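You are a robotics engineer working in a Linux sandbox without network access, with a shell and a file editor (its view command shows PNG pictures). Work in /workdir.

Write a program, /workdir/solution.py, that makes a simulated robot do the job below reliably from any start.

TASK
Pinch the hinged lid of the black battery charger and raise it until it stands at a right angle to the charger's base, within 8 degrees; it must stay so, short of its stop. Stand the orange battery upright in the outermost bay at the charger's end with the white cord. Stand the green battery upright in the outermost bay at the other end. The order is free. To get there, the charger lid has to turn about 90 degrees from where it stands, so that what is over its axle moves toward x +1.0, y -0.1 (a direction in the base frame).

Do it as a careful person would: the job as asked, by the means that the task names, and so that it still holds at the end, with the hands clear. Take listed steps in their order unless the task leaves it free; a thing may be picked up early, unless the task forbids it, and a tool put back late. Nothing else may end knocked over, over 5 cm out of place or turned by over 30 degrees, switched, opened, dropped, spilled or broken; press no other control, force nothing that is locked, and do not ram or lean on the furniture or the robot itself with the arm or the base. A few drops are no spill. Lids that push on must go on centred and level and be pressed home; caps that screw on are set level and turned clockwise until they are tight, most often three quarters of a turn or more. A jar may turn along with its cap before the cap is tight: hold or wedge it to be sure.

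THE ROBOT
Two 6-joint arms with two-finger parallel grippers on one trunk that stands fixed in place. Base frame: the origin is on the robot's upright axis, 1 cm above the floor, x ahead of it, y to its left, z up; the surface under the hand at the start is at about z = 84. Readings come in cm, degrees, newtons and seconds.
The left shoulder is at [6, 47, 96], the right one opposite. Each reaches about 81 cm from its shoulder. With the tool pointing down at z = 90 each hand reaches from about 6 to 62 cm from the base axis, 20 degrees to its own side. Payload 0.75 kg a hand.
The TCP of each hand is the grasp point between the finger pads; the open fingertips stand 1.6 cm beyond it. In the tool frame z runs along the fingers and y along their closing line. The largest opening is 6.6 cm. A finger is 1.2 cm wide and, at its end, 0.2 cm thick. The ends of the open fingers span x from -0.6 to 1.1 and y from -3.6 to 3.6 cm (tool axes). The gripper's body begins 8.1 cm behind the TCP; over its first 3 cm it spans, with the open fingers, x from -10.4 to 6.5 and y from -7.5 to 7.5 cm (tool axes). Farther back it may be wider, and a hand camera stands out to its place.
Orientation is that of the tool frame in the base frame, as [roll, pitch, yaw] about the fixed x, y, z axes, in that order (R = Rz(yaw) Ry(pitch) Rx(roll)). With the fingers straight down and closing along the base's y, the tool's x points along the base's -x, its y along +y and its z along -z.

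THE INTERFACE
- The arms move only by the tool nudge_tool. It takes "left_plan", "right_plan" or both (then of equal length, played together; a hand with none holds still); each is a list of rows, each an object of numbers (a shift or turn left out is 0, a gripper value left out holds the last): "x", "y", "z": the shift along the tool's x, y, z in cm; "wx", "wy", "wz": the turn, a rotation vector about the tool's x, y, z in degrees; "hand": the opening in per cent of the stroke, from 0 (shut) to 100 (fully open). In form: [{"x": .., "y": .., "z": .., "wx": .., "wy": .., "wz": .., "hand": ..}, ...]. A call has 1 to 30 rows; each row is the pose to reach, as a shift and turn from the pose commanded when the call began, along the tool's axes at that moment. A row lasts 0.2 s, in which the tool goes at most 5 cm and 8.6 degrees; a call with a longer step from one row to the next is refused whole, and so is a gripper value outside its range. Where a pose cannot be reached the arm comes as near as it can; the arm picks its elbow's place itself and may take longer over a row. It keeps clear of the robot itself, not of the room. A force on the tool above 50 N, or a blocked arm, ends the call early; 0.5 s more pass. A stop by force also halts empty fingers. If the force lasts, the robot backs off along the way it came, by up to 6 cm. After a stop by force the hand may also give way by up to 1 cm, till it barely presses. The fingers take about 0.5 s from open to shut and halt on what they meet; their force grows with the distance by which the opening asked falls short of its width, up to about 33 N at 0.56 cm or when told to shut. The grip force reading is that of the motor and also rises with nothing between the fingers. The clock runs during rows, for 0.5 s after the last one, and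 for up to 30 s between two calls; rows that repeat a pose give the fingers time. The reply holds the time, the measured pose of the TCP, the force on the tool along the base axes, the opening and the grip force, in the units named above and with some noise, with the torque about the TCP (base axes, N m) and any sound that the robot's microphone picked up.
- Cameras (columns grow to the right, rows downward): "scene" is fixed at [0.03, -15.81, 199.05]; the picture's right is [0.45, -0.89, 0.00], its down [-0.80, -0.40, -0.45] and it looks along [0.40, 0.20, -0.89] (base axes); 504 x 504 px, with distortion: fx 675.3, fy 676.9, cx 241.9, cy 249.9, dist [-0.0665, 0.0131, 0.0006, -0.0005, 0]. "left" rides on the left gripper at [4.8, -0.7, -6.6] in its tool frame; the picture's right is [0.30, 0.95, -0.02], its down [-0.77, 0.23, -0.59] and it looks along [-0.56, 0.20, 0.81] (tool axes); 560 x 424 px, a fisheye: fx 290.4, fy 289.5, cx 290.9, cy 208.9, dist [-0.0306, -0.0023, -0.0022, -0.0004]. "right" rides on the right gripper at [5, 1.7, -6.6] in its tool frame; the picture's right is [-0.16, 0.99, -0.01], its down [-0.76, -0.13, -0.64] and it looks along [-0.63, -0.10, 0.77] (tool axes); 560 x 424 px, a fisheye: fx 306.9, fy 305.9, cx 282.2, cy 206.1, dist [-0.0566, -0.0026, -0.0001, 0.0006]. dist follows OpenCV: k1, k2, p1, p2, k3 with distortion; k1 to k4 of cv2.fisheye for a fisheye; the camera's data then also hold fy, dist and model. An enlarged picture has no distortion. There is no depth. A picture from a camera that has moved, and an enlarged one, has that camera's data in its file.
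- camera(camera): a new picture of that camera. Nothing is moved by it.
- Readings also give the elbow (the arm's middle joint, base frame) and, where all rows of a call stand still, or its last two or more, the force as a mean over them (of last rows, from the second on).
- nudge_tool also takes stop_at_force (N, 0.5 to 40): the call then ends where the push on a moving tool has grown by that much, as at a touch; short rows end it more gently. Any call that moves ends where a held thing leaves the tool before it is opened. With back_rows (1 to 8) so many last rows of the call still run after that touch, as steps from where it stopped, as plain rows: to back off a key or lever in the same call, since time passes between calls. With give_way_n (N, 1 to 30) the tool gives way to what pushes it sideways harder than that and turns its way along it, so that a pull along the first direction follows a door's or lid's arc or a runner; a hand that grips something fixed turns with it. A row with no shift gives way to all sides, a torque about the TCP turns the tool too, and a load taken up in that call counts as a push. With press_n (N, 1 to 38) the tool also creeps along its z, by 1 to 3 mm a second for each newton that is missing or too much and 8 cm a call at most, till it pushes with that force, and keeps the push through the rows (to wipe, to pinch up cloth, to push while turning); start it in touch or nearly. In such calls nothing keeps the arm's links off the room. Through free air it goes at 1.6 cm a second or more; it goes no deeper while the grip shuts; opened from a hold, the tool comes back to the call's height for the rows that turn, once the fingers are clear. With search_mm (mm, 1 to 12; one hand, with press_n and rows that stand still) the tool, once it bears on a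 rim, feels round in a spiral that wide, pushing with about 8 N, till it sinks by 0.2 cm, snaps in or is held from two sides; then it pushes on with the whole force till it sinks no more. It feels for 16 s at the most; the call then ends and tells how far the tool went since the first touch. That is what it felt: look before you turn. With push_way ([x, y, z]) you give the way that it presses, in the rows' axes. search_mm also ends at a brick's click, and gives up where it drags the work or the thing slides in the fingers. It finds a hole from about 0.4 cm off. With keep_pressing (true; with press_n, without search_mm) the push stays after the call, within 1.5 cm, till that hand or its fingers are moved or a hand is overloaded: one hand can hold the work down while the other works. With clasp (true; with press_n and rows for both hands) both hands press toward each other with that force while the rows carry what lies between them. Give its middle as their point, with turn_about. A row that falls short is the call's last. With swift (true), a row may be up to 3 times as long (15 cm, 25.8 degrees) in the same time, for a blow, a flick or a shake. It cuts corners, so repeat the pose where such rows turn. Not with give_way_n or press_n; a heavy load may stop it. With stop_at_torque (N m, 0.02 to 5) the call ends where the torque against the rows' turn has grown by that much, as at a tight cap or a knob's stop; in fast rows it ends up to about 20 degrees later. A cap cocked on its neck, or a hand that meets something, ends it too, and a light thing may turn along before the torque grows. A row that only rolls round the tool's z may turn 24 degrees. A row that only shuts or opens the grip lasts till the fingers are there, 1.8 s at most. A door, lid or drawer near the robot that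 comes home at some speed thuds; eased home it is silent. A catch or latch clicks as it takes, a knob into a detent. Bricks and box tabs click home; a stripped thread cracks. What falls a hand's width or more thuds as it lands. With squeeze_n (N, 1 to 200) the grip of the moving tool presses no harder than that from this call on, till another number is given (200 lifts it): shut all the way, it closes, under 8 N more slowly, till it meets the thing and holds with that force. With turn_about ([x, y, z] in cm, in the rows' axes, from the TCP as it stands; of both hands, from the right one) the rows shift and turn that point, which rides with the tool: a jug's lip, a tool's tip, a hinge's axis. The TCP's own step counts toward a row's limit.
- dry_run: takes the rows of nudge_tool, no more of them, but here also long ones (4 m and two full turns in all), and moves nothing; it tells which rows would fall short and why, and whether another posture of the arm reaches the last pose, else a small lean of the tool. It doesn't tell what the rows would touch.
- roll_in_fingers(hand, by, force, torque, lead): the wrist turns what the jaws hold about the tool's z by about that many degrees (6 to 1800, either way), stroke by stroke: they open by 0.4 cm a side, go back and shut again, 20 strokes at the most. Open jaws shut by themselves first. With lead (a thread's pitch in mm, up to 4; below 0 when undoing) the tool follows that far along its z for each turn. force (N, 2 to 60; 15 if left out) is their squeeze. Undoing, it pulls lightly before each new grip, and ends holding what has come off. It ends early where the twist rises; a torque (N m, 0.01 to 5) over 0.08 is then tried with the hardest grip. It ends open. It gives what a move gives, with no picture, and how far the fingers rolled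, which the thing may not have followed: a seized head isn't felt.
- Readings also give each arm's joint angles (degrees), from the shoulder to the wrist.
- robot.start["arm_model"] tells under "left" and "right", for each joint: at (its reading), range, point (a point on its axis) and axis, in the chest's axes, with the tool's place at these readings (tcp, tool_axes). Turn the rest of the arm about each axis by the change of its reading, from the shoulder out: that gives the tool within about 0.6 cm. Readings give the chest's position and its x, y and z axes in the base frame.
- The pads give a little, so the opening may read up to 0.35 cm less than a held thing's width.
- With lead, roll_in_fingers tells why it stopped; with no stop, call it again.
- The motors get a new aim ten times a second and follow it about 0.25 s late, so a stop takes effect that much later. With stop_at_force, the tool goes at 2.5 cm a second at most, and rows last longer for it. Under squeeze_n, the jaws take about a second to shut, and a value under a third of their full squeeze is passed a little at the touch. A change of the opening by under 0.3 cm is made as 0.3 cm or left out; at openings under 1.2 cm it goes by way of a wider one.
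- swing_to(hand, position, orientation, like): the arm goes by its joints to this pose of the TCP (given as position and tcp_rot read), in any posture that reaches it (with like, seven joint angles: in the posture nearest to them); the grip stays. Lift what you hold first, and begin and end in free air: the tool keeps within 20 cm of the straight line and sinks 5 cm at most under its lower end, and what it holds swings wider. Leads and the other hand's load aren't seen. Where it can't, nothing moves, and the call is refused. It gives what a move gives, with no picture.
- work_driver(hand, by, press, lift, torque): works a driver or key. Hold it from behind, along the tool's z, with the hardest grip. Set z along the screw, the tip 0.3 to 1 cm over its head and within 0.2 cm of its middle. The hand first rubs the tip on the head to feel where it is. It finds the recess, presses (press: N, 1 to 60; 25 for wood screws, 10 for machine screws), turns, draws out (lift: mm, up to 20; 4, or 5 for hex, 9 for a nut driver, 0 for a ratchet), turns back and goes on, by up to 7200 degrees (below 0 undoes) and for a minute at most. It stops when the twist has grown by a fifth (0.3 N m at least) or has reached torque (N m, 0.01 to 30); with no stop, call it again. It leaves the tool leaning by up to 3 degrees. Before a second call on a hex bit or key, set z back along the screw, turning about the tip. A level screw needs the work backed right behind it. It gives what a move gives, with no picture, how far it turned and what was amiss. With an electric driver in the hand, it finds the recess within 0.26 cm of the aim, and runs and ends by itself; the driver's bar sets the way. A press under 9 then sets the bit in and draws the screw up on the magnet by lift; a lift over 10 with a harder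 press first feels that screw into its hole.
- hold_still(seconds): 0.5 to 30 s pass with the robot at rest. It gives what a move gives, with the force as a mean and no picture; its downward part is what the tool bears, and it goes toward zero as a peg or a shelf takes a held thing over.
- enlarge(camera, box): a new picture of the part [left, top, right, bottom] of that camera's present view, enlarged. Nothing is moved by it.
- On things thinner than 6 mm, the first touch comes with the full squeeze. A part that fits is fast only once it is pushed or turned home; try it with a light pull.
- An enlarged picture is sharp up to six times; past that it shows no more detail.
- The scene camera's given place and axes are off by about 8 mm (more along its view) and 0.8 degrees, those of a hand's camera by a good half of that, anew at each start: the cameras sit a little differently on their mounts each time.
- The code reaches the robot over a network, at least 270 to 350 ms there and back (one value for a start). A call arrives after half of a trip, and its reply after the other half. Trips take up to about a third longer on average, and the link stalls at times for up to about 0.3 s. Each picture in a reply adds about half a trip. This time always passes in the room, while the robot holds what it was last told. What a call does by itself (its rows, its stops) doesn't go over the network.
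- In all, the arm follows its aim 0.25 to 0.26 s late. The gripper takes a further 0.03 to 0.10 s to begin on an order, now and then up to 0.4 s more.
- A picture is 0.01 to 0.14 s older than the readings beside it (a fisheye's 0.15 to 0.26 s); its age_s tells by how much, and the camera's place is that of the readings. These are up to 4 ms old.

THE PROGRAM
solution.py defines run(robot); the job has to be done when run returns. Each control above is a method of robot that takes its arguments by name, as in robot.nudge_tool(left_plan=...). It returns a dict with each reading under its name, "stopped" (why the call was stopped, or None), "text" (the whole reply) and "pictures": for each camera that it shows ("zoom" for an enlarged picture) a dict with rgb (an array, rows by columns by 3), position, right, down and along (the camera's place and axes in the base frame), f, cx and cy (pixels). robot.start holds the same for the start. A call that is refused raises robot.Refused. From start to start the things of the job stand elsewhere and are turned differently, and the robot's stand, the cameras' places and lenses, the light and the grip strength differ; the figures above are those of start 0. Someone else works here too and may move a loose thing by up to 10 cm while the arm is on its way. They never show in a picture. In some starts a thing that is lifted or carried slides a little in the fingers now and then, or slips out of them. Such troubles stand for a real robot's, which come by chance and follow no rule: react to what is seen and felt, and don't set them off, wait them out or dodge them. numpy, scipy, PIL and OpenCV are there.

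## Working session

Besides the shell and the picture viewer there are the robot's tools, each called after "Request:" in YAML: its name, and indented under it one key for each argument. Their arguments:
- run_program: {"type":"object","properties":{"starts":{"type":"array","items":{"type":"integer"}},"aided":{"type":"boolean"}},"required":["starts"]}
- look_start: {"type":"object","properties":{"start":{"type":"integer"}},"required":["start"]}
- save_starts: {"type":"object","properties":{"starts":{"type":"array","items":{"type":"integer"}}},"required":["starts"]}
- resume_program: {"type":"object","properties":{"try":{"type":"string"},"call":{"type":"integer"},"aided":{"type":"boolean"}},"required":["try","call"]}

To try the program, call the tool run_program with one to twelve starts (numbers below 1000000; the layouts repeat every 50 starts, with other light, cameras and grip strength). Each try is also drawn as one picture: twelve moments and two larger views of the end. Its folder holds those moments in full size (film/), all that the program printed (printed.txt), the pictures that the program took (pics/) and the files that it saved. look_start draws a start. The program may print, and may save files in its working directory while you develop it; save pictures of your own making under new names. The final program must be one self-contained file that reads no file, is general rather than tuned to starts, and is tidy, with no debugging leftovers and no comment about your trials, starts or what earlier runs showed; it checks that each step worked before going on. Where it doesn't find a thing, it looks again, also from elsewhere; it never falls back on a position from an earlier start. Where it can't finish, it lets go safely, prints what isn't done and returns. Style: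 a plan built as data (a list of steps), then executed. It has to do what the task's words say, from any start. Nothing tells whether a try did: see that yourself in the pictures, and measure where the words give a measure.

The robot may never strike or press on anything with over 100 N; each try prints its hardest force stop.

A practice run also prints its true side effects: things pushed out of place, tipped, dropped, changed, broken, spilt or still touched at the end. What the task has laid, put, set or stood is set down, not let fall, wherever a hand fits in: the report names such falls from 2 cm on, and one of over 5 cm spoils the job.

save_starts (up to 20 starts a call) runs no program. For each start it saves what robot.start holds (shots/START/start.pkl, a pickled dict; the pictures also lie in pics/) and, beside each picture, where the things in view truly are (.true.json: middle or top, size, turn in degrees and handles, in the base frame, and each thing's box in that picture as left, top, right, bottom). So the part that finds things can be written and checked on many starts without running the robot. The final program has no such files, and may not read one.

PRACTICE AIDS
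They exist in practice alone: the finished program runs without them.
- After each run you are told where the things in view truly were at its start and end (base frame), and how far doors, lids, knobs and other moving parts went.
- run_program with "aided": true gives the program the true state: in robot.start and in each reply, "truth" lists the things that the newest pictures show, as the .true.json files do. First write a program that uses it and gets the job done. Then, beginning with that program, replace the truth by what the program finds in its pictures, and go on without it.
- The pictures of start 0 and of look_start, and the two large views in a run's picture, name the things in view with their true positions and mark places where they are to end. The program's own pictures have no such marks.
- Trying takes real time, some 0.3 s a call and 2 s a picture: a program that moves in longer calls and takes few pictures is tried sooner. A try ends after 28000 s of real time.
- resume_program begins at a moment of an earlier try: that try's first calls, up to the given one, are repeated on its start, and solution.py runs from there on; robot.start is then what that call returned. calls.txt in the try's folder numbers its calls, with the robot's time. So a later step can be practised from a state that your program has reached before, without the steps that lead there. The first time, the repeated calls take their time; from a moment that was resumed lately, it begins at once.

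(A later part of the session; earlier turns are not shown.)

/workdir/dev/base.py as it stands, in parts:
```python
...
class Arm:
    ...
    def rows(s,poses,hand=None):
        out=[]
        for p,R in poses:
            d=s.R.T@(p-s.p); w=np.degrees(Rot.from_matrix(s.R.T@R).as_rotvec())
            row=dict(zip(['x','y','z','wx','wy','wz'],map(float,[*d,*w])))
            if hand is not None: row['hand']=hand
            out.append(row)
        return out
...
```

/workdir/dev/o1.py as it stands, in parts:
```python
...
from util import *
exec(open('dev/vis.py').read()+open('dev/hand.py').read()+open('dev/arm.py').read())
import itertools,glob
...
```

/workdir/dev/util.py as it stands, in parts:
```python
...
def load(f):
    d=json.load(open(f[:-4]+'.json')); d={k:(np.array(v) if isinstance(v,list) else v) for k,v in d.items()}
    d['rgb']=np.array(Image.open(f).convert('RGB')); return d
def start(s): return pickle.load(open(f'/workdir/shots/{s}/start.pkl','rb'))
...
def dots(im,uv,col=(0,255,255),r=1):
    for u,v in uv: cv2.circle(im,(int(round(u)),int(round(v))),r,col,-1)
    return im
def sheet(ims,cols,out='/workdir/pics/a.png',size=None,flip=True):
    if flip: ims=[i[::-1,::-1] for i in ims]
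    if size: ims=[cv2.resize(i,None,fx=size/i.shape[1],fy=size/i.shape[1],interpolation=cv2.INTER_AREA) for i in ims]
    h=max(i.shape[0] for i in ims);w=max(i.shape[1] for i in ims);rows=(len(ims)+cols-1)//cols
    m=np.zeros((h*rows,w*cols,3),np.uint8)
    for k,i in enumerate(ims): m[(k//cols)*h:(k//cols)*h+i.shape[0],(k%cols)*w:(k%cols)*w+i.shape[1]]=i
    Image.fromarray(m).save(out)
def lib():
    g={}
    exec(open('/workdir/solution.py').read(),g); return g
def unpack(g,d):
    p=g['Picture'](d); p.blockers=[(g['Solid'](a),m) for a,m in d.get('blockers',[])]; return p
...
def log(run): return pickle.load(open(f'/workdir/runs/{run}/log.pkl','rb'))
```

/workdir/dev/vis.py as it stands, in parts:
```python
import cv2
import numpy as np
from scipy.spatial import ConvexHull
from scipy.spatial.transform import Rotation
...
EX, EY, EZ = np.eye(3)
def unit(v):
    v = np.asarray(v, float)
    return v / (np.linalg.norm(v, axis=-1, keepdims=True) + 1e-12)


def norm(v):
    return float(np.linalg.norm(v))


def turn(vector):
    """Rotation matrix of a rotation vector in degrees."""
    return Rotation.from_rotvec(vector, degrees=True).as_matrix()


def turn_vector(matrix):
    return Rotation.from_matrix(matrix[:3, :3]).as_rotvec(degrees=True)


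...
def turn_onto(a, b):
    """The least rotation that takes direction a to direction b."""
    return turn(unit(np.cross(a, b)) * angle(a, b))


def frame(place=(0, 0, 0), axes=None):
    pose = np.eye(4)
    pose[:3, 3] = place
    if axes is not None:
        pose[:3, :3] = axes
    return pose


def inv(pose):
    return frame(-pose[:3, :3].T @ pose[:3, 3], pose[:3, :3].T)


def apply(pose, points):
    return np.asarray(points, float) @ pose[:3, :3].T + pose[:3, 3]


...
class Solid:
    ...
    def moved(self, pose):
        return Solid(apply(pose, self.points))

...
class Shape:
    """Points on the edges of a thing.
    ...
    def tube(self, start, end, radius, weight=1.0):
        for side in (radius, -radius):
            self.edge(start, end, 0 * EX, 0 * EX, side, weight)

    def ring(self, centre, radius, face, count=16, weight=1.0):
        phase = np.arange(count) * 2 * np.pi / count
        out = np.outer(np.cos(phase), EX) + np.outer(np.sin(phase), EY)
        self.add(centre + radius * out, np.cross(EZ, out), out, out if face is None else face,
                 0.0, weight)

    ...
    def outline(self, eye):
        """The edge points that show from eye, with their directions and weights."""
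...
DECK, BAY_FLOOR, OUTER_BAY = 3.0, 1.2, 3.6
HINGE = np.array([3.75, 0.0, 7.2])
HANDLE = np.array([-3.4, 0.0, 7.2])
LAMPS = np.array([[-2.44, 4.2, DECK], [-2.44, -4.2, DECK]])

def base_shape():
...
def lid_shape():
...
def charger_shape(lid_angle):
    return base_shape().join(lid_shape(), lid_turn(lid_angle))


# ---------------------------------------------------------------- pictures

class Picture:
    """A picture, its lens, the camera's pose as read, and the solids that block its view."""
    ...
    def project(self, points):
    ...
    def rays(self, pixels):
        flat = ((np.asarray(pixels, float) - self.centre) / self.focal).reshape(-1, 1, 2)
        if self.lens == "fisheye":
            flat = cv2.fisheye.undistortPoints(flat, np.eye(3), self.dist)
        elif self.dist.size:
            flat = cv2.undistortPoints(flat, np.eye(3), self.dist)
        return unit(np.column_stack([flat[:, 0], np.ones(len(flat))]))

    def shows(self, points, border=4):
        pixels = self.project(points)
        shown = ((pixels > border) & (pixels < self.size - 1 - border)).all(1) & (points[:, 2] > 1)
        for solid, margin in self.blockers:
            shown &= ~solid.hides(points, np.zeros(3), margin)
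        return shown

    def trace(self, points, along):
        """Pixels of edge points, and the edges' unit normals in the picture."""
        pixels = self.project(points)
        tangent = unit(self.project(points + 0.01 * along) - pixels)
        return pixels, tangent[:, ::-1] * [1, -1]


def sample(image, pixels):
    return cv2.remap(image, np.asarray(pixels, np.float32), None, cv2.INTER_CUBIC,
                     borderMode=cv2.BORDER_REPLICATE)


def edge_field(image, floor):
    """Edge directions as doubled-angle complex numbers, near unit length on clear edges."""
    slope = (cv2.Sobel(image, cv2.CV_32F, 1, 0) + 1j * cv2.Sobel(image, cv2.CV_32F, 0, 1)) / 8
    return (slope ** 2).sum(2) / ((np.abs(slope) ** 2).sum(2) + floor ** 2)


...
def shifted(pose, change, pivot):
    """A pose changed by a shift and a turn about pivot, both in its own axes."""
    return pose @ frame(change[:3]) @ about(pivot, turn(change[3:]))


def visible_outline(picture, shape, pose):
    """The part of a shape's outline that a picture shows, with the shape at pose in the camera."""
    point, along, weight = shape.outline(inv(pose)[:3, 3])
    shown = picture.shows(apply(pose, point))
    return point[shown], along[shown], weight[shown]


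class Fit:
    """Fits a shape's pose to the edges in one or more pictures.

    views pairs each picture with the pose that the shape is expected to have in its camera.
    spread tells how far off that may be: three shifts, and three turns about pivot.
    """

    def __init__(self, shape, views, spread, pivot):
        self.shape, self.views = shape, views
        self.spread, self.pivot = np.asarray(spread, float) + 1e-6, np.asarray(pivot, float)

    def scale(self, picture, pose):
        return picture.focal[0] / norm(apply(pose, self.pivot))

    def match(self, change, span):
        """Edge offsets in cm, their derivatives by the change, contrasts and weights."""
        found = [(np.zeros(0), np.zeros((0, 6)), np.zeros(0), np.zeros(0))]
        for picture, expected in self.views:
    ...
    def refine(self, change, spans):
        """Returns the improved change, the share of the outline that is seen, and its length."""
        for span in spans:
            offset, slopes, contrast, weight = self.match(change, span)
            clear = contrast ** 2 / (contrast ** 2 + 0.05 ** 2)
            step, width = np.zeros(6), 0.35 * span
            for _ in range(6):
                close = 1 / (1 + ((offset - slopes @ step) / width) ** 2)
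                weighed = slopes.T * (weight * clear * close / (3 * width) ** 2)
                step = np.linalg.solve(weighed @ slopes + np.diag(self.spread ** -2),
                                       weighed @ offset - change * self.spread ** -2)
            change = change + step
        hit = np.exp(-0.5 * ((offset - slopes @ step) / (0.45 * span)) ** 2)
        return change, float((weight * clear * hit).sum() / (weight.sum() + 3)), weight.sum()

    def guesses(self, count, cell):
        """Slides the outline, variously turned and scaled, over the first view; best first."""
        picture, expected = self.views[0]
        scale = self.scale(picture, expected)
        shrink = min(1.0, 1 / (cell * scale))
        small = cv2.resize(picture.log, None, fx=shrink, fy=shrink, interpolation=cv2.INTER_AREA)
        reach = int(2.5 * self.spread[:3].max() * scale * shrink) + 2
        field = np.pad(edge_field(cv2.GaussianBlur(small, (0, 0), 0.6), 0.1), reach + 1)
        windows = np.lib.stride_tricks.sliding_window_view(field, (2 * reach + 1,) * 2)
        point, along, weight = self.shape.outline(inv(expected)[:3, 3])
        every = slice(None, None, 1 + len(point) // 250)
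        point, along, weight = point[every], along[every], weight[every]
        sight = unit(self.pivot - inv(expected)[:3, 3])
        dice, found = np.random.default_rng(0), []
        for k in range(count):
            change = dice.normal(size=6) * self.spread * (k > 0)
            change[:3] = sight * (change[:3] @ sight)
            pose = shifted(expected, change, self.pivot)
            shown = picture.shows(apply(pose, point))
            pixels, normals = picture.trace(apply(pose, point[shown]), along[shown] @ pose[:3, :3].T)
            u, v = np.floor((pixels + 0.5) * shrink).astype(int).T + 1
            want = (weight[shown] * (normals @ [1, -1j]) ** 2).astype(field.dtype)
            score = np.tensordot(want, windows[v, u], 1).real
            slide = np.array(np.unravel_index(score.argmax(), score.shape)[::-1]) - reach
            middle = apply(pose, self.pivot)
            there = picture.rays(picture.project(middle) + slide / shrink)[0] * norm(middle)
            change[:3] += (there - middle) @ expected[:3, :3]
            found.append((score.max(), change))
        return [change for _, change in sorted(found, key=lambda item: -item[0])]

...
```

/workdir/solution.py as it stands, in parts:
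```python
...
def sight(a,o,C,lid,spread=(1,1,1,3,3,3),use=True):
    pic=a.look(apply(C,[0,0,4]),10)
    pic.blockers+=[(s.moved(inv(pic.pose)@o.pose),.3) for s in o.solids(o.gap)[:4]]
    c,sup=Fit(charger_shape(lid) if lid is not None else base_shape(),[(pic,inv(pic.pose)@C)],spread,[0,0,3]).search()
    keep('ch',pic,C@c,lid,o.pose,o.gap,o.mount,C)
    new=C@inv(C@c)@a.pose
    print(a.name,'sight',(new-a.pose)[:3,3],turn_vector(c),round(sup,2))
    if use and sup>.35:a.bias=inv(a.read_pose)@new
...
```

View /workdir/pics/a.png

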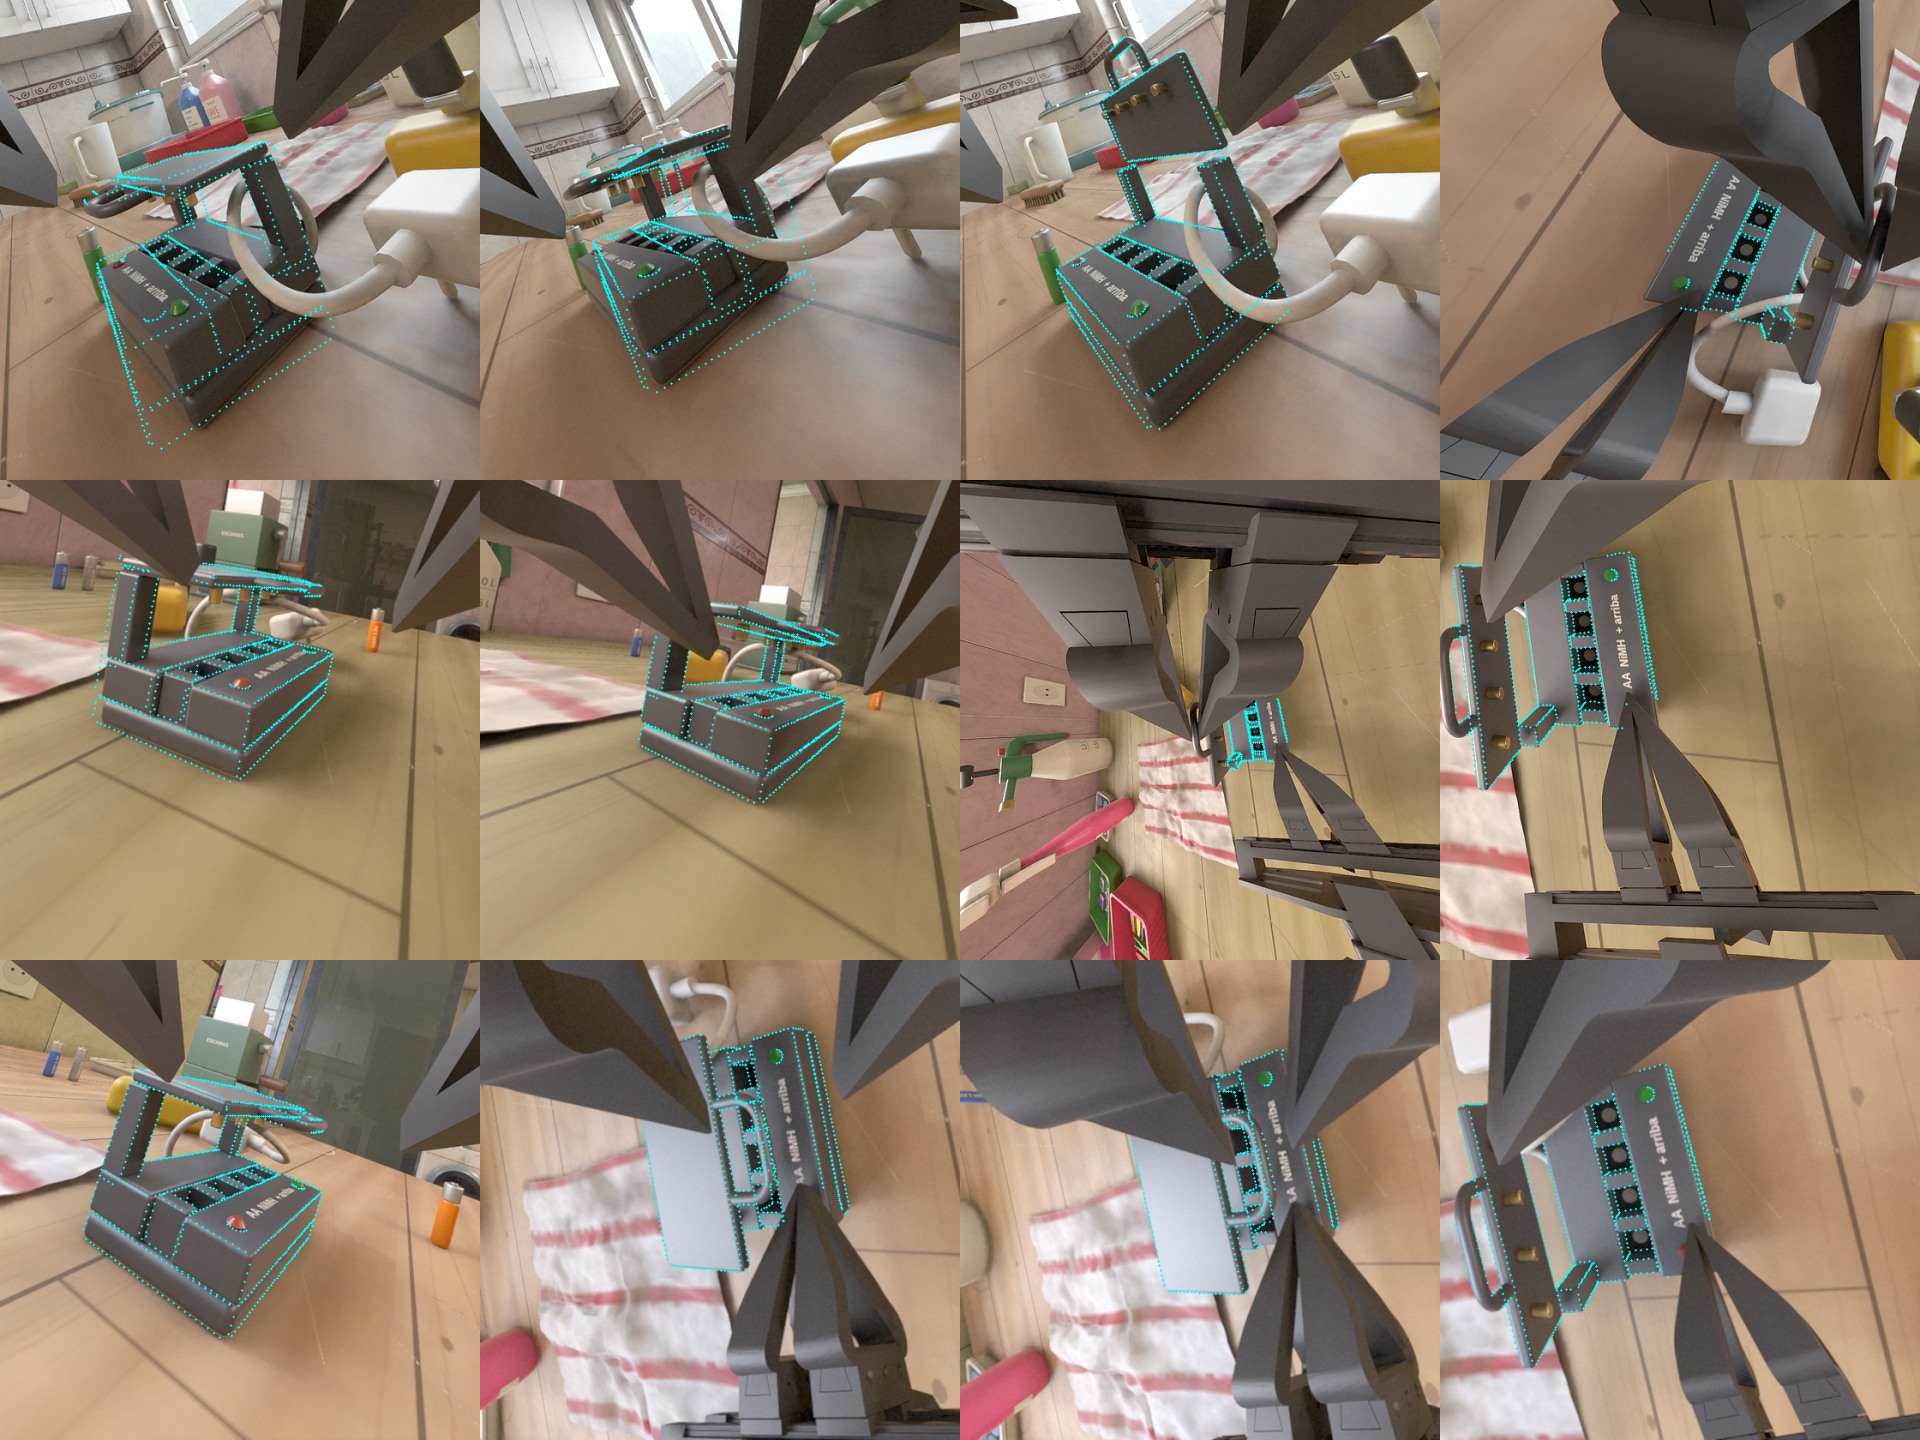

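```bash
cd /workdir && python3 - <<'EOF'
s=open('dev/vis.py').read()
i=s.index('    def guesses(self')
s=s[:i]+'''    def guesses(self, count, cell, around=np.zeros(6), share=1.0):
        """Slides the outline, as seen from various places, over the first view; best first."""
        picture, expected = self.views[0]
        scale = self.scale(picture, expected)
        shrink = min(1.0, 1 / (cell * scale))
        small = cv2.resize(picture.log, None, fx=shrink, fy=shrink, interpolation=cv2.INTER_AREA)
        reach = int(2.5 * share * self.spread[:3].max() * scale * shrink) + 2
        field = np.pad(edge_field(cv2.GaussianBlur(small, (0, 0), 0.6), 0.1), reach + 1)
        windows = np.lib.stride_tricks.sliding_window_view(field, (2 * reach + 1,) * 2)
        first = shifted(expected, around, self.pivot)
        middle = apply(first, self.pivot)
        point, along, weight = self.shape.outline(inv(first)[:3, 3])
        every = slice(None, None, 1 + len(point) // 250)
        point, along, weight = point[every], along[every], weight[every]
        dice, found = np.random.default_rng(0), []
        for k in range(count):
            change = around + dice.normal(size=6) * share * self.spread * (k > 0)
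            pose = shifted(expected, change, self.pivot)
            pose = frame(axes=turn_onto(apply(pose, self.pivot), middle)) @ pose
            shown = picture.shows(apply(pose, point))
            pixels, normals = picture.trace(apply(pose, point[shown]), along[shown] @ pose[:3, :3].T)
            u, v = np.floor((pixels + 0.5) * shrink).astype(int).T + 1
            want = (weight[shown] * (normals @ [1, -1j]) ** 2).astype(field.dtype)
            score = np.tensordot(want, windows[v, u], 1).real / weight.sum()
            slide = np.array(np.unravel_index(score.argmax(), score.shape)[::-1]) - reach
            there = picture.rays(picture.project(middle) + slide / shrink)[0]
            step = inv(expected) @ frame(axes=turn_onto(middle, there)) @ pose
            found.append((score.max(), np.r_[apply(step, self.pivot) - self.pivot, turn_vector(step)]))
        return sorted(found, key=lambda item: -item[0])

    def best(self, changes, spans):
        fits = [self.refine(change, spans) for change in changes]
        return max(fits, key=lambda fit: fit[1] - 0.002 * norm(fit[0] / self.spread) ** 2)

    def search(self, count=150, keep=6, cell=0.18):
        """The correction to the expected pose, and the share of the outline that supports it."""
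        change = np.zeros(6)
        for share, size, spans in ((1.0, 1.4 * cell, (0.5, 0.3, 0.2, 0.12)), (0.4, cell, (0.2, 0.12))):
            guesses = [guess for _, guess in self.guesses(count, size, change, share)[:keep]]
            change, _ = self.best([change] + guesses, spans)
        change, support = self.refine(change, (0.15, 0.1, 0.08, 0.08))
        return shifted(np.eye(4), change, self.pivot), support
'''
s=s.replace('''"""Returns the improved change, the share of the outline that is seen, and its length."""''','''"""Returns the improved change and the share of the outline that is seen."""''')
s=s.replace('''(weight.sum() + 3)), weight.sum()''','''(weight.sum() + 3))''')
open('dev/vis.py','w').write(s)
EOF
cat dev/vis.py dev/hand.py dev/arm.py dev/e6.py > solution.py
cat > dev/v3.py <<'EOF'
import sys,time; sys.path.insert(0,'/workdir/dev')
from util import *
g=lib(); globals().update(g)
rng=np.random.default_rng(1)
for s,ks in ((14,(0,1,9,7)),(20,(0,1,7,8)),(2,(0,2,3,8))):
    L=[e for e in log(f'008_start{s}') if e[0]=='ch']
    for k in ks:
        e=L[k];p=unpack(g,e[1]);sh=charger_shape(e[3]) if e[3] is not None else base_shape();C=e[-1]
        t=time.time()
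        c,sup=Fit(sh,[(p,inv(p.pose)@C)],(1.2,1.2,1.2,3,3,3),[0,0,3]).search()
        t=time.time()-t;C=C@c;out=[]
        for i in range(4):
            C2=shifted(C,rng.normal(size=6)*[1.2,1.2,1.2,3.5,3.5,3.5],[0,0,3])
            c2,s2=Fit(sh,[(p,inv(p.pose)@C2)],(1.2,1.2,1.2,3,3,3),[0,0,3]).search()
            d=inv(C)@C2@c2
            out.append('%.2f/%.2f/%.1f'%(s2,norm(apply(d,[0,0,3])-[0,0,3]),norm(turn_vector(d))))
        print(s,k,c[:3,3],turn_vector(c),round(sup,2),round(t,1),out)
EOF
python3 dev/v3.py
```

```text
14 0 [-1.42  0.81 -1.08] [-3.79 -5.74  7.06] 0.64 0.7 ['0.64/0.00/0.0', '0.64/0.00/0.0', '0.64/0.00/0.0', '0.64/0.00/0.0']
14 1 [-1.53  1.13 -0.84] [-3.3  -5.66  7.35] 0.64 0.7 ['0.64/0.00/0.1', '0.64/0.00/0.0', '0.64/0.01/0.1', '0.64/0.00/0.0']
14 9 [-1.03  0.96 -1.04] [-3.6  -5.85  5.42] 0.66 0.7 ['0.66/0.00/0.1', '0.66/0.00/0.0', '0.66/0.00/0.0', '0.66/0.00/0.0']
14 7 [ 0.28 -0.04  0.  ] [-0.25 -0.88 -1.41] 0.69 0.5 ['0.68/0.00/0.1', '0.62/0.17/0.5', '0.69/0.00/0.0', '0.60/0.15/1.5']
20 0 [1.61 1.13 1.02] [-2.24  1.02  5.67] 0.61 0.6 ['0.61/0.00/0.0', '0.61/0.00/0.0', '0.61/0.00/0.0', '0.61/0.00/0.0']
20 1 [ 0.26 -0.21 -0.24] [-1.33  0.68  0.31] 0.55 0.7 ['0.32/1.29/10.0', '0.55/0.00/0.0', '0.55/0.00/0.0', '0.55/0.00/0.0']
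20 7 [ 0.26  0.02 -0.26] [-0.84 -0.53 -1.08] 0.47 0.5 ['0.49/0.26/1.0', '0.48/0.00/0.4', '0.44/0.30/0.7', '0.44/0.59/2.9']
20 8 [ 0.65 -0.27 -0.19] [-0.32  0.67 -1.48] 0.71 0.6 ['0.71/0.00/0.0', '0.71/0.00/0.0', '0.51/0.44/5.4', '0.71/0.00/0.0']
2 0 [ 0.31  0.57 -0.17] [ 1.51 -1.61  0.73] 0.66 0.6 ['0.66/0.00/0.0', '0.66/0.00/0.1', '0.66/0.00/0.1', '0.66/0.00/0.0']
2 2 [ 0.26 -0.48 -0.45] [ 1.83  2.28 -1.58] 0.57 0.6 ['0.58/0.00/0.0', '0.57/0.00/0.1', '0.57/0.01/0.1', '0.57/0.01/0.0']
2 3 [-0.14 -0.01  0.03] [-0.1   1.26  0.17] 0.54 0.5 ['0.53/0.10/3.3', '0.54/0.00/0.0', '0.54/0.00/0.0', '0.54/0.02/1.5']
2 8 [ 0.27  0.39 -0.01] [ 0.21 -0.35  1.09] 0.63 0.5 ['0.63/0.00/0.0', '0.50/1.01/3.5', '0.62/0.01/0.0', '0.63/0.00/0.0']
```

```bash
cd /workdir && sed -i 's/def search(self, count=150, keep=6, cell=0.18)/def search(self, count=200, keep=12, cell=0.18)/' dev/vis.py && cat dev/vis.py dev/hand.py dev/arm.py dev/e6.py > solution.py && python3 dev/v3.py | tail -n 9; cat > dev/v4.py <<'EOF'
import sys,time; sys.path.insert(0,'/workdir/dev')
from util import *
g=lib(); globals().update(g)
def battery_shape(R=.71,sleeve=3.65,top=4.87):
    shape=Shape()
    shape.tube(.2*EZ,(top-.2)*EZ,R)
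    shape.ring(.06*EZ,R-.04,None,24)
    shape.ring(sleeve*EZ,R-.02,None,24)
    shape.ring(top*EZ,R-.05,EZ,24,.7)
    return shape
ims=[]
for s in (2,9,11,17,20,21):
    for e in log(f'007_start{s}'):
        if e[0]!='bat':continue
        p=unpack(g,e[1]);B=frame(e[2]-2.52*EZ)
        c,sup=Fit(battery_shape(),[(p,inv(p.pose)@B)],(1,1,1,4,4,0),[0,0,2.5]).search(100,8,.1)
        B=B@c;print(s,apply(c,[0,0,2.5])-[0,0,2.5],turn_vector(c),round(sup,2))
        rel=inv(p.pose)@B;pt,_,_=visible_outline(p,battery_shape(),rel)
        m=p.project(apply(rel,[0,0,2.6]));k=2.6
        M=np.array([[k,0,130-k*m[0]],[0,k,360-k*m[1]]])
        im=cv2.warpAffine(p.rgb,M,(260,720),flags=cv2.INTER_CUBIC)
        ims.append(dots(im,p.project(apply(rel,pt))*k+M[:,2]))
sheet(ims[:6],6)
EOF
python3 dev/v4.py
```

```text
14 7 [ 0.27 -0.04 -0.15] [-0.06  0.38 -1.68] 0.6 0.8 ['0.68/0.17/1.2', '0.68/0.17/1.5', '0.62/0.01/0.3', '0.61/0.03/0.3']
20 0 [1.61 1.13 1.02] [-2.24  1.02  5.67] 0.61 1.1 ['0.61/0.00/0.0', '0.61/0.00/0.0', '0.61/0.00/0.0', '0.61/0.00/0.0']
20 1 [ 0.26 -0.21 -0.24] [-1.33  0.69  0.32] 0.55 1.1 ['0.33/1.34/8.9', '0.55/0.00/0.0', '0.55/0.00/0.0', '0.55/0.00/0.0']
20 7 [ 0.25  0.12 -0.58] [ 0.24 -0.92 -1.53] 0.45 0.8 ['0.50/0.04/0.2', '0.48/0.31/1.4', '0.49/0.05/0.4', '0.48/0.29/1.0']
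20 8 [ 0.65 -0.27 -0.19] [-0.32  0.67 -1.48] 0.71 1.0 ['0.71/0.00/0.0', '0.71/0.00/0.0', '0.68/0.01/0.3', '0.71/0.00/0.0']
2 0 [ 0.31  0.57 -0.17] [ 1.51 -1.61  0.73] 0.66 1.0 ['0.66/0.00/0.0', '0.66/0.00/0.1', '0.66/0.00/0.1', '0.66/0.00/0.0']
2 2 [ 0.26 -0.48 -0.45] [ 1.83  2.28 -1.58] 0.57 1.0 ['0.58/0.01/0.0', '0.57/0.00/0.0', '0.57/0.00/0.1', '0.57/0.00/0.0']
2 3 [-0.14 -0.01  0.03] [-0.1   1.26  0.17] 0.54 0.9 ['0.52/0.11/3.5', '0.54/0.01/0.0', '0.53/0.00/0.0', '0.53/0.02/1.6']
2 8 [ 0.27  0.39 -0.01] [ 0.21 -0.34  1.09] 0.63 0.9 ['0.63/0.00/0.0', '0.60/0.02/0.8', '0.63/0.01/0.0', '0.63/0.00/0.0']
2 [ 0.02 -0.51  0.14] [-0.18 -1.05  0.  ] 0.78
2 [ 0.14  0.01 -0.34] [0.93 2.66 0.  ] 0.84
9 [ 0.12 -0.2   0.43] [-3.56  1.01 -0.  ] 0.84
9 [-0.08  0.27  0.39] [3.46 2.69 0.  ] 0.82
11 [ 0.31  0.19 -0.43] [ 1.44  0.5  -0.  ] 0.78
11 [ 0.46 -0.09 -0.56] [-3.55 -1.42 -0.  ] 0.81
17 [ 0.08 -0.02  0.13] [-1.04  0.86  0.  ] 0.79
17 [0.12 0.43 0.43] [2.29 2.27 0.  ] 0.81
20 [-0.1  -0.71  0.2 ] [-3.32  3.55 -0.  ] 0.73
20 [ 0.03  0.29 -0.27] [-3.77 -1.3   0.  ] 0.86
21 [-0.1  -0.81 -0.09] [ 5.16 -3.58 -0.  ] 0.69
21 [ 0.12 -0.01  0.18] [ 3.63  1.61 -0.  ] 0.82
```

View /workdir/pics/a.png

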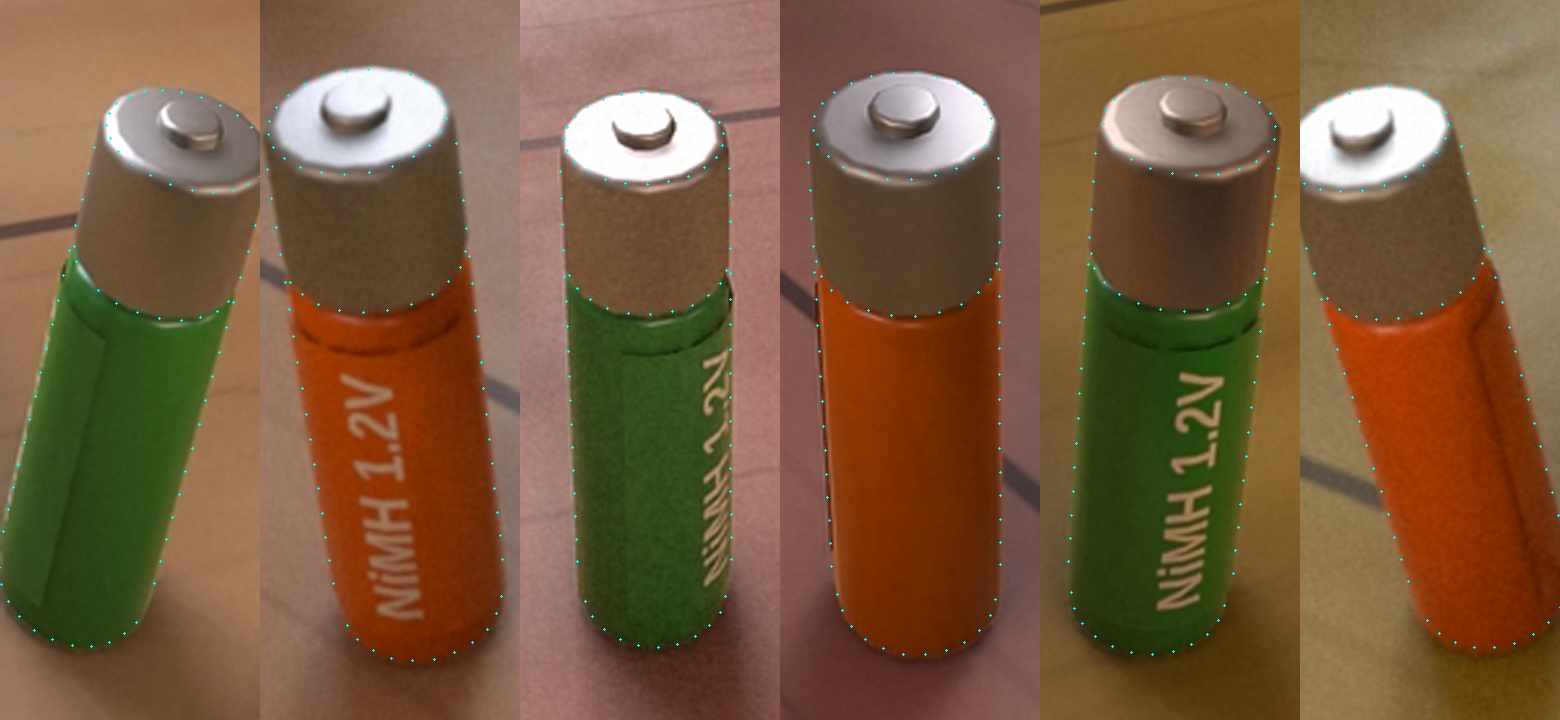

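```bash
cd /workdir && python3 - <<'EOF'
s=open('dev/vis.py').read()
s=s.replace("(0.15, 0.1, 0.08, 0.08))","(0.2, 0.15, 0.12, 0.1, 0.08, 0.08, 0.08))")
s=s.replace('''LAMPS = np.array''','''MIDDLE = np.array([0.0, 0.0, DECK])
LAMPS = np.array''')
s=s.replace('''# ---------------------------------------------------------------- pictures
''','''# A battery's frame: origin in the middle of its flat end, z toward the cap.
RADIUS, SLEEVE, LENGTH = 0.72, 3.65, 4.87


def battery_shape():
    shape = Shape()
    shape.tube(0.15 * EZ, SLEEVE * EZ, RADIUS)
    shape.tube(SLEEVE * EZ, (LENGTH - 0.1) * EZ, RADIUS - 0.03, 0.7)
    shape.ring(0.06 * EZ, RADIUS - 0.05, None, 24)
    shape.ring(SLEEVE * EZ, RADIUS - 0.03, None, 24)
    shape.ring(LENGTH * EZ, RADIUS - 0.06, EZ, 24, 0.7)
    return shape


def battery_wire(length=LENGTH):
    rings = Shape()
    for height in np.linspace(0, length, 4):
        rings.ring(height * EZ, RADIUS, None)
    return rings.rows[:, :3]


# ---------------------------------------------------------------- pictures
''')
s=s.replace('''    def shows(self, points, border=4):''','''    def seen_at(self, pixel, height):
        """The point at that height that shows in a pixel."""
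        eye, ray = self.pose[:3, 3], self.pose[:3, :3] @ self.rays(pixel)[0]
        return eye + ray * (height - eye[2]) / min(ray[2], -0.05)

    def block(self, solids, pose, margin):
        self.blockers = self.blockers + [(solid.moved(inv(self.pose) @ pose), margin)
                                         for solid in solids]

    def shows(self, points, border=4):''')
s=s.replace('''    views pairs each picture with the pose that the shape is expected to have in its camera.
    spread tells how far off that may be: three shifts, and three turns about pivot.
    """

    def __init__(self, shape, views, spread, pivot):
        self.shape, self.views = shape, views
''','''    spread tells how far off the expected pose may be: three shifts, and three turns about pivot.
    """

    def __init__(self, shape, pictures, pose, spread, pivot):
        self.shape, self.pose = shape, pose
        self.views = [(picture, inv(picture.pose) @ pose) for picture in pictures]
''')
s=s.replace('''"""The correction to the expected pose, and the share of the outline that supports it."""''','''"""The pose that fits best, and the share of the outline that supports it."""''')
s=s.replace("return shifted(np.eye(4), change, self.pivot), support","return shifted(self.pose, change, self.pivot), support")
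open('dev/vis.py','w').write(s)
EOF
cat > dev/find.py <<'EOF'


# ---------------------------------------------------------------- finding things

ROUGH_TABLE = 85.0
AREA_X, AREA_Y = (16, 66), (-42, 42)


def heading(way):
    return float(np.degrees(np.arctan2(way[1], way[0])))


def levelled(picture, charger):
    """A charger's pose, set level on the table along the camera's line of sight."""
    pixel = picture.project(apply(inv(picture.pose) @ charger, MIDDLE))
    return frame(picture.seen_at(pixel, ROUGH_TABLE + DECK) - MIDDLE,
                 turn(heading(charger[:3, 0]) * EZ))


def charger_candidates(picture, shape):
    found = []
    for x, y in product(range(AREA_X[0] + 10, AREA_X[1], 11), range(AREA_Y[0] + 9, AREA_Y[1], 11)):
        guess = frame((x, y, ROUGH_TABLE))
        if picture.shows(apply(inv(picture.pose) @ guess, [MIDDLE]))[0]:
            score, change = Fit(shape, [picture], guess, (3, 3, 0.5, 2, 2, 12), MIDDLE).guesses(40, 0.3)[0]
            found.append((score, levelled(picture, shifted(guess, change, MIDDLE))))
    return [pose for _, pose in sorted(found, key=lambda item: -item[0])]


def lid_angle(pictures, charger):
    """The lid's angle that fits the pictures best, and its support."""
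    fit = Fit(lid_shape(), pictures, charger, (0, 0, 0, 0, 200, 0), HINGE)
    change, support = fit.best(np.outer(range(0, 105, 4), np.eye(6)[4]), (0.3, 0.2, 0.15))
    return float(change[4]), support


def tint(picture, colour):
    """How strongly each pixel has the battery's colour."""
    red, green, blue = np.moveaxis(picture.log, 2, 0)
    if colour == "orange":
        return np.minimum(red - green, 1.5 * (green - blue))
    return np.minimum(green - red, green - blue)


def battery_spots(picture, colour, table):
    """Places on the table where a small patch of the colour shows; clearest first."""
    cell = 0.25
    x, y = np.meshgrid(np.arange(*AREA_X, cell), np.arange(*AREA_Y, cell))
    places = np.dstack([x, y, np.full(x.shape, table + 1.5)])
    seen = apply(inv(picture.pose), places)
    level = sample(tint(picture, colour), picture.project(seen))
    level = cv2.GaussianBlur(level, (0, 0), 0.3 / cell)
    round_about = cv2.circle(np.zeros((33, 33), np.uint8), (16, 16), 14, 1)
    score = level - percentile_filter(level, 75, footprint=round_about) + 0.5 * (level - np.median(level))
    score[~picture.shows(seen.reshape(-1, 3)).reshape(x.shape)] = 0
    peaks = (score == cv2.dilate(score, np.ones((25, 25)))) & (score > 0.15)
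    return places[peaks][np.argsort(-score[peaks])]


def lying(middle, bearing):
    """The pose of a battery on its side, its cap toward bearing and its x pointing down."""
    return frame(middle, turn(bearing * EZ) @ turn(90 * EY)) @ frame(-SLEEVE / 2 * EZ)


def overlap(picture, patch, battery):
    """How well a convex patch of a picture agrees with a battery's sleeve, from 0 to 1."""
    view = inv(picture.pose) @ battery
    points = battery_wire(SLEEVE)
    facing = (points[:, :2] * unit(inv(view)[:3, 3] - points)[:, :2]).sum(1) > -0.1
    sleeve = cv2.convexHull(picture.project(apply(view, points[facing])).astype(np.float32))
    common = cv2.intersectConvexConvex(patch, sleeve)[0]
    return common / (cv2.contourArea(patch) + cv2.contourArea(sleeve) - common + 1e-6)


def colour_patches(picture, colour):
    """The convex outlines of the largest patches of a colour, at various thresholds."""
    level = cv2.GaussianBlur(tint(picture, colour), (0, 0), 1.5)
    least = max(np.median(level) + 0.12, 0.3 if colour == "orange" else 0.08)
    for threshold in np.arange(least, level.max(), 0.12):
        outlines, _ = cv2.findContours(np.uint8(level > threshold), cv2.RETR_EXTERNAL,
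                                       cv2.CHAIN_APPROX_SIMPLE)
        for outline in sorted(outlines, key=cv2.contourArea)[-3:]:
            if cv2.contourArea(outline) > 100:
                yield cv2.convexHull(outline).astype(np.float32)


def battery_in(picture, colour, table):
    """The pose of the standing or lying battery that an enlarged picture shows, or None."""
    guesses = {}
    for patch in colour_patches(picture, colour):
        moments = cv2.moments(patch)
        pixel = np.array([moments["m10"], moments["m01"]]) / moments["m00"]
        middle = picture.seen_at(pixel, table + SLEEVE / 2)
        away = unit((middle - picture.pose[:3, 3]) * [1, 1, 0])
        poses = [frame(middle + 0.3 * away - SLEEVE / 2 * EZ)]
        poses += [lying(picture.seen_at(pixel, table + RADIUS), way) for way in range(0, 360, 10)]
        for kind, pose in enumerate(poses):
            guess = overlap(picture, patch, pose), patch, pose
            guesses[kind] = max(guesses.get(kind, guess), guess, key=lambda item: item[0])
    found = []
    for rough, patch, pose in sorted(guesses.values(), key=lambda item: -item[0])[:4]:
        if rough > 0.45:
            pose, support = Fit(battery_shape(), [picture], pose, (0.5, 0.5, 0.5, 3, 3, 0),
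                                LENGTH / 2 * EZ).search(40, 4, 0.1)
            agreement = overlap(picture, patch, pose)
            if support > 0.4 and agreement > 0.6:
                found.append((support + agreement, pose))
    return max(found, key=lambda item: item[0])[1] if found else None
EOF
sed -i 's/^import cv2$/from itertools import product\n\nimport cv2/; s/^from scipy.spatial import ConvexHull/from scipy.ndimage import percentile_filter\nfrom scipy.spatial import ConvexHull/' dev/vis.py
cat dev/vis.py dev/hand.py dev/find.py dev/arm.py > solution.py
cat > dev/v5.py <<'EOF'
import sys,time,glob; sys.path.insert(0,'/workdir/dev')
from util import *
g=lib(); globals().update(g)
for s in range(int(sys.argv[1]),40,2):
    p=Picture(start(s)['pictures']['scene'])
    T=json.load(open(glob.glob(f'shots/{s}/pics/*scene.true.json')[0]));T=T if isinstance(T,list) else T['things']
    ch=[t for t in T if t['name']=='battery charger'][0];C=frame([*ch['centre'][:2],ch['foot_top_z'][0]],turn((ch['yaw']+90)*EZ))
    t=time.time();c=charger_candidates(p,charger_shape(0));t=time.time()-t
    k=[i for i,x in enumerate(c) if norm((x-C)[:2,3])<3.5][:1]
    off=(c[k[0]]-C)[:3,3] if k else np.zeros(3)
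    out=[];t2=time.time()
    for b,col in zip([t for t in T if t['name']=='rechargeable battery'],('green','orange')):
        sp=battery_spots(p,col,85)
        out.append(([i for i,x in enumerate(sp) if norm((x-off-b['centre'])[:2])<2][:1],len(sp)))
    print(s,k,off,round(heading(c[k[0]][:3,0])-heading(C[:3,0])) if k else None,round(t,1),out,round(time.time()-t2,1))
EOF
(python3 dev/v5.py 0 > /tmp/a.txt & python3 dev/v5.py 1 > /tmp/b.txt; wait); sort -n /tmp/a.txt /tmp/b.txt
```

```text
0 [0] [-2.63  0.31  1.  ] -3 4.2 [([1], 10), ([0], 3)] 0.2
1 [1] [-0.91 -0.52  0.2 ] -1 3.3 [([2], 3), ([], 13)] 0.2
2 [0] [1.4  1.19 0.6 ] 3 6.9 [([3], 13), ([0], 5)] 0.2
3 [0] [-0.05 -0.64  0.6 ] -1 3.9 [([1], 13), ([0], 20)] 0.2
4 [0] [0.1  0.24 0.9 ] 1 3.6 [([1], 10), ([0], 3)] 0.2
5 [0] [ 0.33 -0.92 -0.6 ] -3 4.3 [([1], 9), ([3], 12)] 0.2
6 [0] [-0.16  0.54  0.2 ] 3 4.5 [([2], 7), ([19], 20)] 0.2
7 [0] [ 2.5  -0.19 -0.6 ] 1 5.1 [([1], 12), ([0], 5)] 0.2
8 [0] [0.84 0.71 0.4 ] 2 8.0 [([1], 14), ([8], 12)] 0.1
9 [0] [-0.79  0.26 -0.1 ] 0 4.4 [([0], 28), ([1], 5)] 0.1
10 [0] [ 0.07  0.82 -0.4 ] 2 4.1 [([6], 22), ([0], 6)] 0.2
11 [0] [ 1.59  0.78 -0.3 ] -1 5.8 [([1], 7), ([0], 2)] 0.2
12 [0] [0.95 0.67 0.7 ] -1 3.4 [([1], 13), ([2], 4)] 0.2
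13 [0] [-0.99  0.51  0.3 ] 2 4.9 [([3], 4), ([0], 12)] 0.2
14 [0] [-1.98 -0.32 -0.7 ] 1 5.1 [([2], 28), ([0], 10)] 0.2
15 [0] [ 0.15  0.57 -0.8 ] 0 3.7 [([1], 25), ([7], 8)] 0.2
16 [0] [ 0.15 -0.66 -0.9 ] 1 5.6 [([1], 3), ([0], 7)] 0.2
17 [0] [-0.02 -0.05  0.5 ] 2 7.5 [([2], 9), ([0], 12)] 0.1
18 [0] [-0.39 -1.78 -0.2 ] 0 4.1 [([1], 14), ([1], 18)] 0.2
19 [0] [ 0.59 -1.19  0.7 ] 4 5.5 [([1], 11), ([0], 17)] 0.2
20 [0] [-0.17  1.22 -0.8 ] 0 7.8 [([3], 4), ([0], 8)] 0.2
21 [0] [ 0.72 -0.65 -0.8 ] 2 4.6 [([1], 7), ([0], 3)] 0.2
22 [0] [-0.06  0.57  0.5 ] 1 4.8 [([], 8), ([0], 4)] 0.2
23 [0] [ 2.29  1.52 -0.1 ] 1 8.3 [([1], 14), ([0], 13)] 0.1
24 [0] [-1.36  0.03 -0.3 ] -1 6.6 [([2], 16), ([], 16)] 0.2
25 [0] [-0.51 -1.02  0.7 ] -1 7.3 [([8], 17), ([0], 6)] 0.2
26 [0] [ 0.78  0.79 -0.3 ] -2 6.1 [([2], 15), ([5], 18)] 0.2
27 [0] [-0.07 -1.65 -0.2 ] 1 6.8 [([], 4), ([1], 13)] 0.2
28 [0] [-0.86 -0.78 -0.1 ] 0 4.5 [([2], 21), ([0], 16)] 0.2
29 [0] [-0.76  0.35  1.  ] -2 3.9 [([1], 11), ([2], 13)] 0.2
30 [0] [-1.55 -1.34 -0.6 ] -1 4.3 [([4], 13), ([1], 18)] 0.2
31 [1] [ 0.82 -0.45 -0.2 ] 2 7.1 [([1], 7), ([1], 16)] 0.2
32 [0] [ 0.27 -0.62 -0.7 ] 0 6.0 [([4], 33), ([0], 4)] 0.2
33 [0] [-1.68 -1.5   0.1 ] -2 6.2 [([1], 13), ([], 2)] 0.2
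34 [0] [-0.44  0.17  0.9 ] -1 6.4 [([4], 15), ([0], 12)] 0.2
35 [0] [-1.2  -0.56  0.1 ] -4 5.8 [([4], 11), ([0], 9)] 0.1
36 [0] [-1.67 -0.22  0.3 ] -1 6.8 [([3], 11), ([0], 20)] 0.2
37 [0] [-0.35  0.92  0.4 ] 0 4.3 [([1], 28), ([0], 7)] 0.2
38 [0] [ 1.2  -0.43  0.4 ] 1 6.6 [([3], 14), ([0], 14)] 0.1
39 [0] [-0.44 -1.26  0.5 ] 0 6.5 [([1], 7), ([0], 15)] 0.2
```

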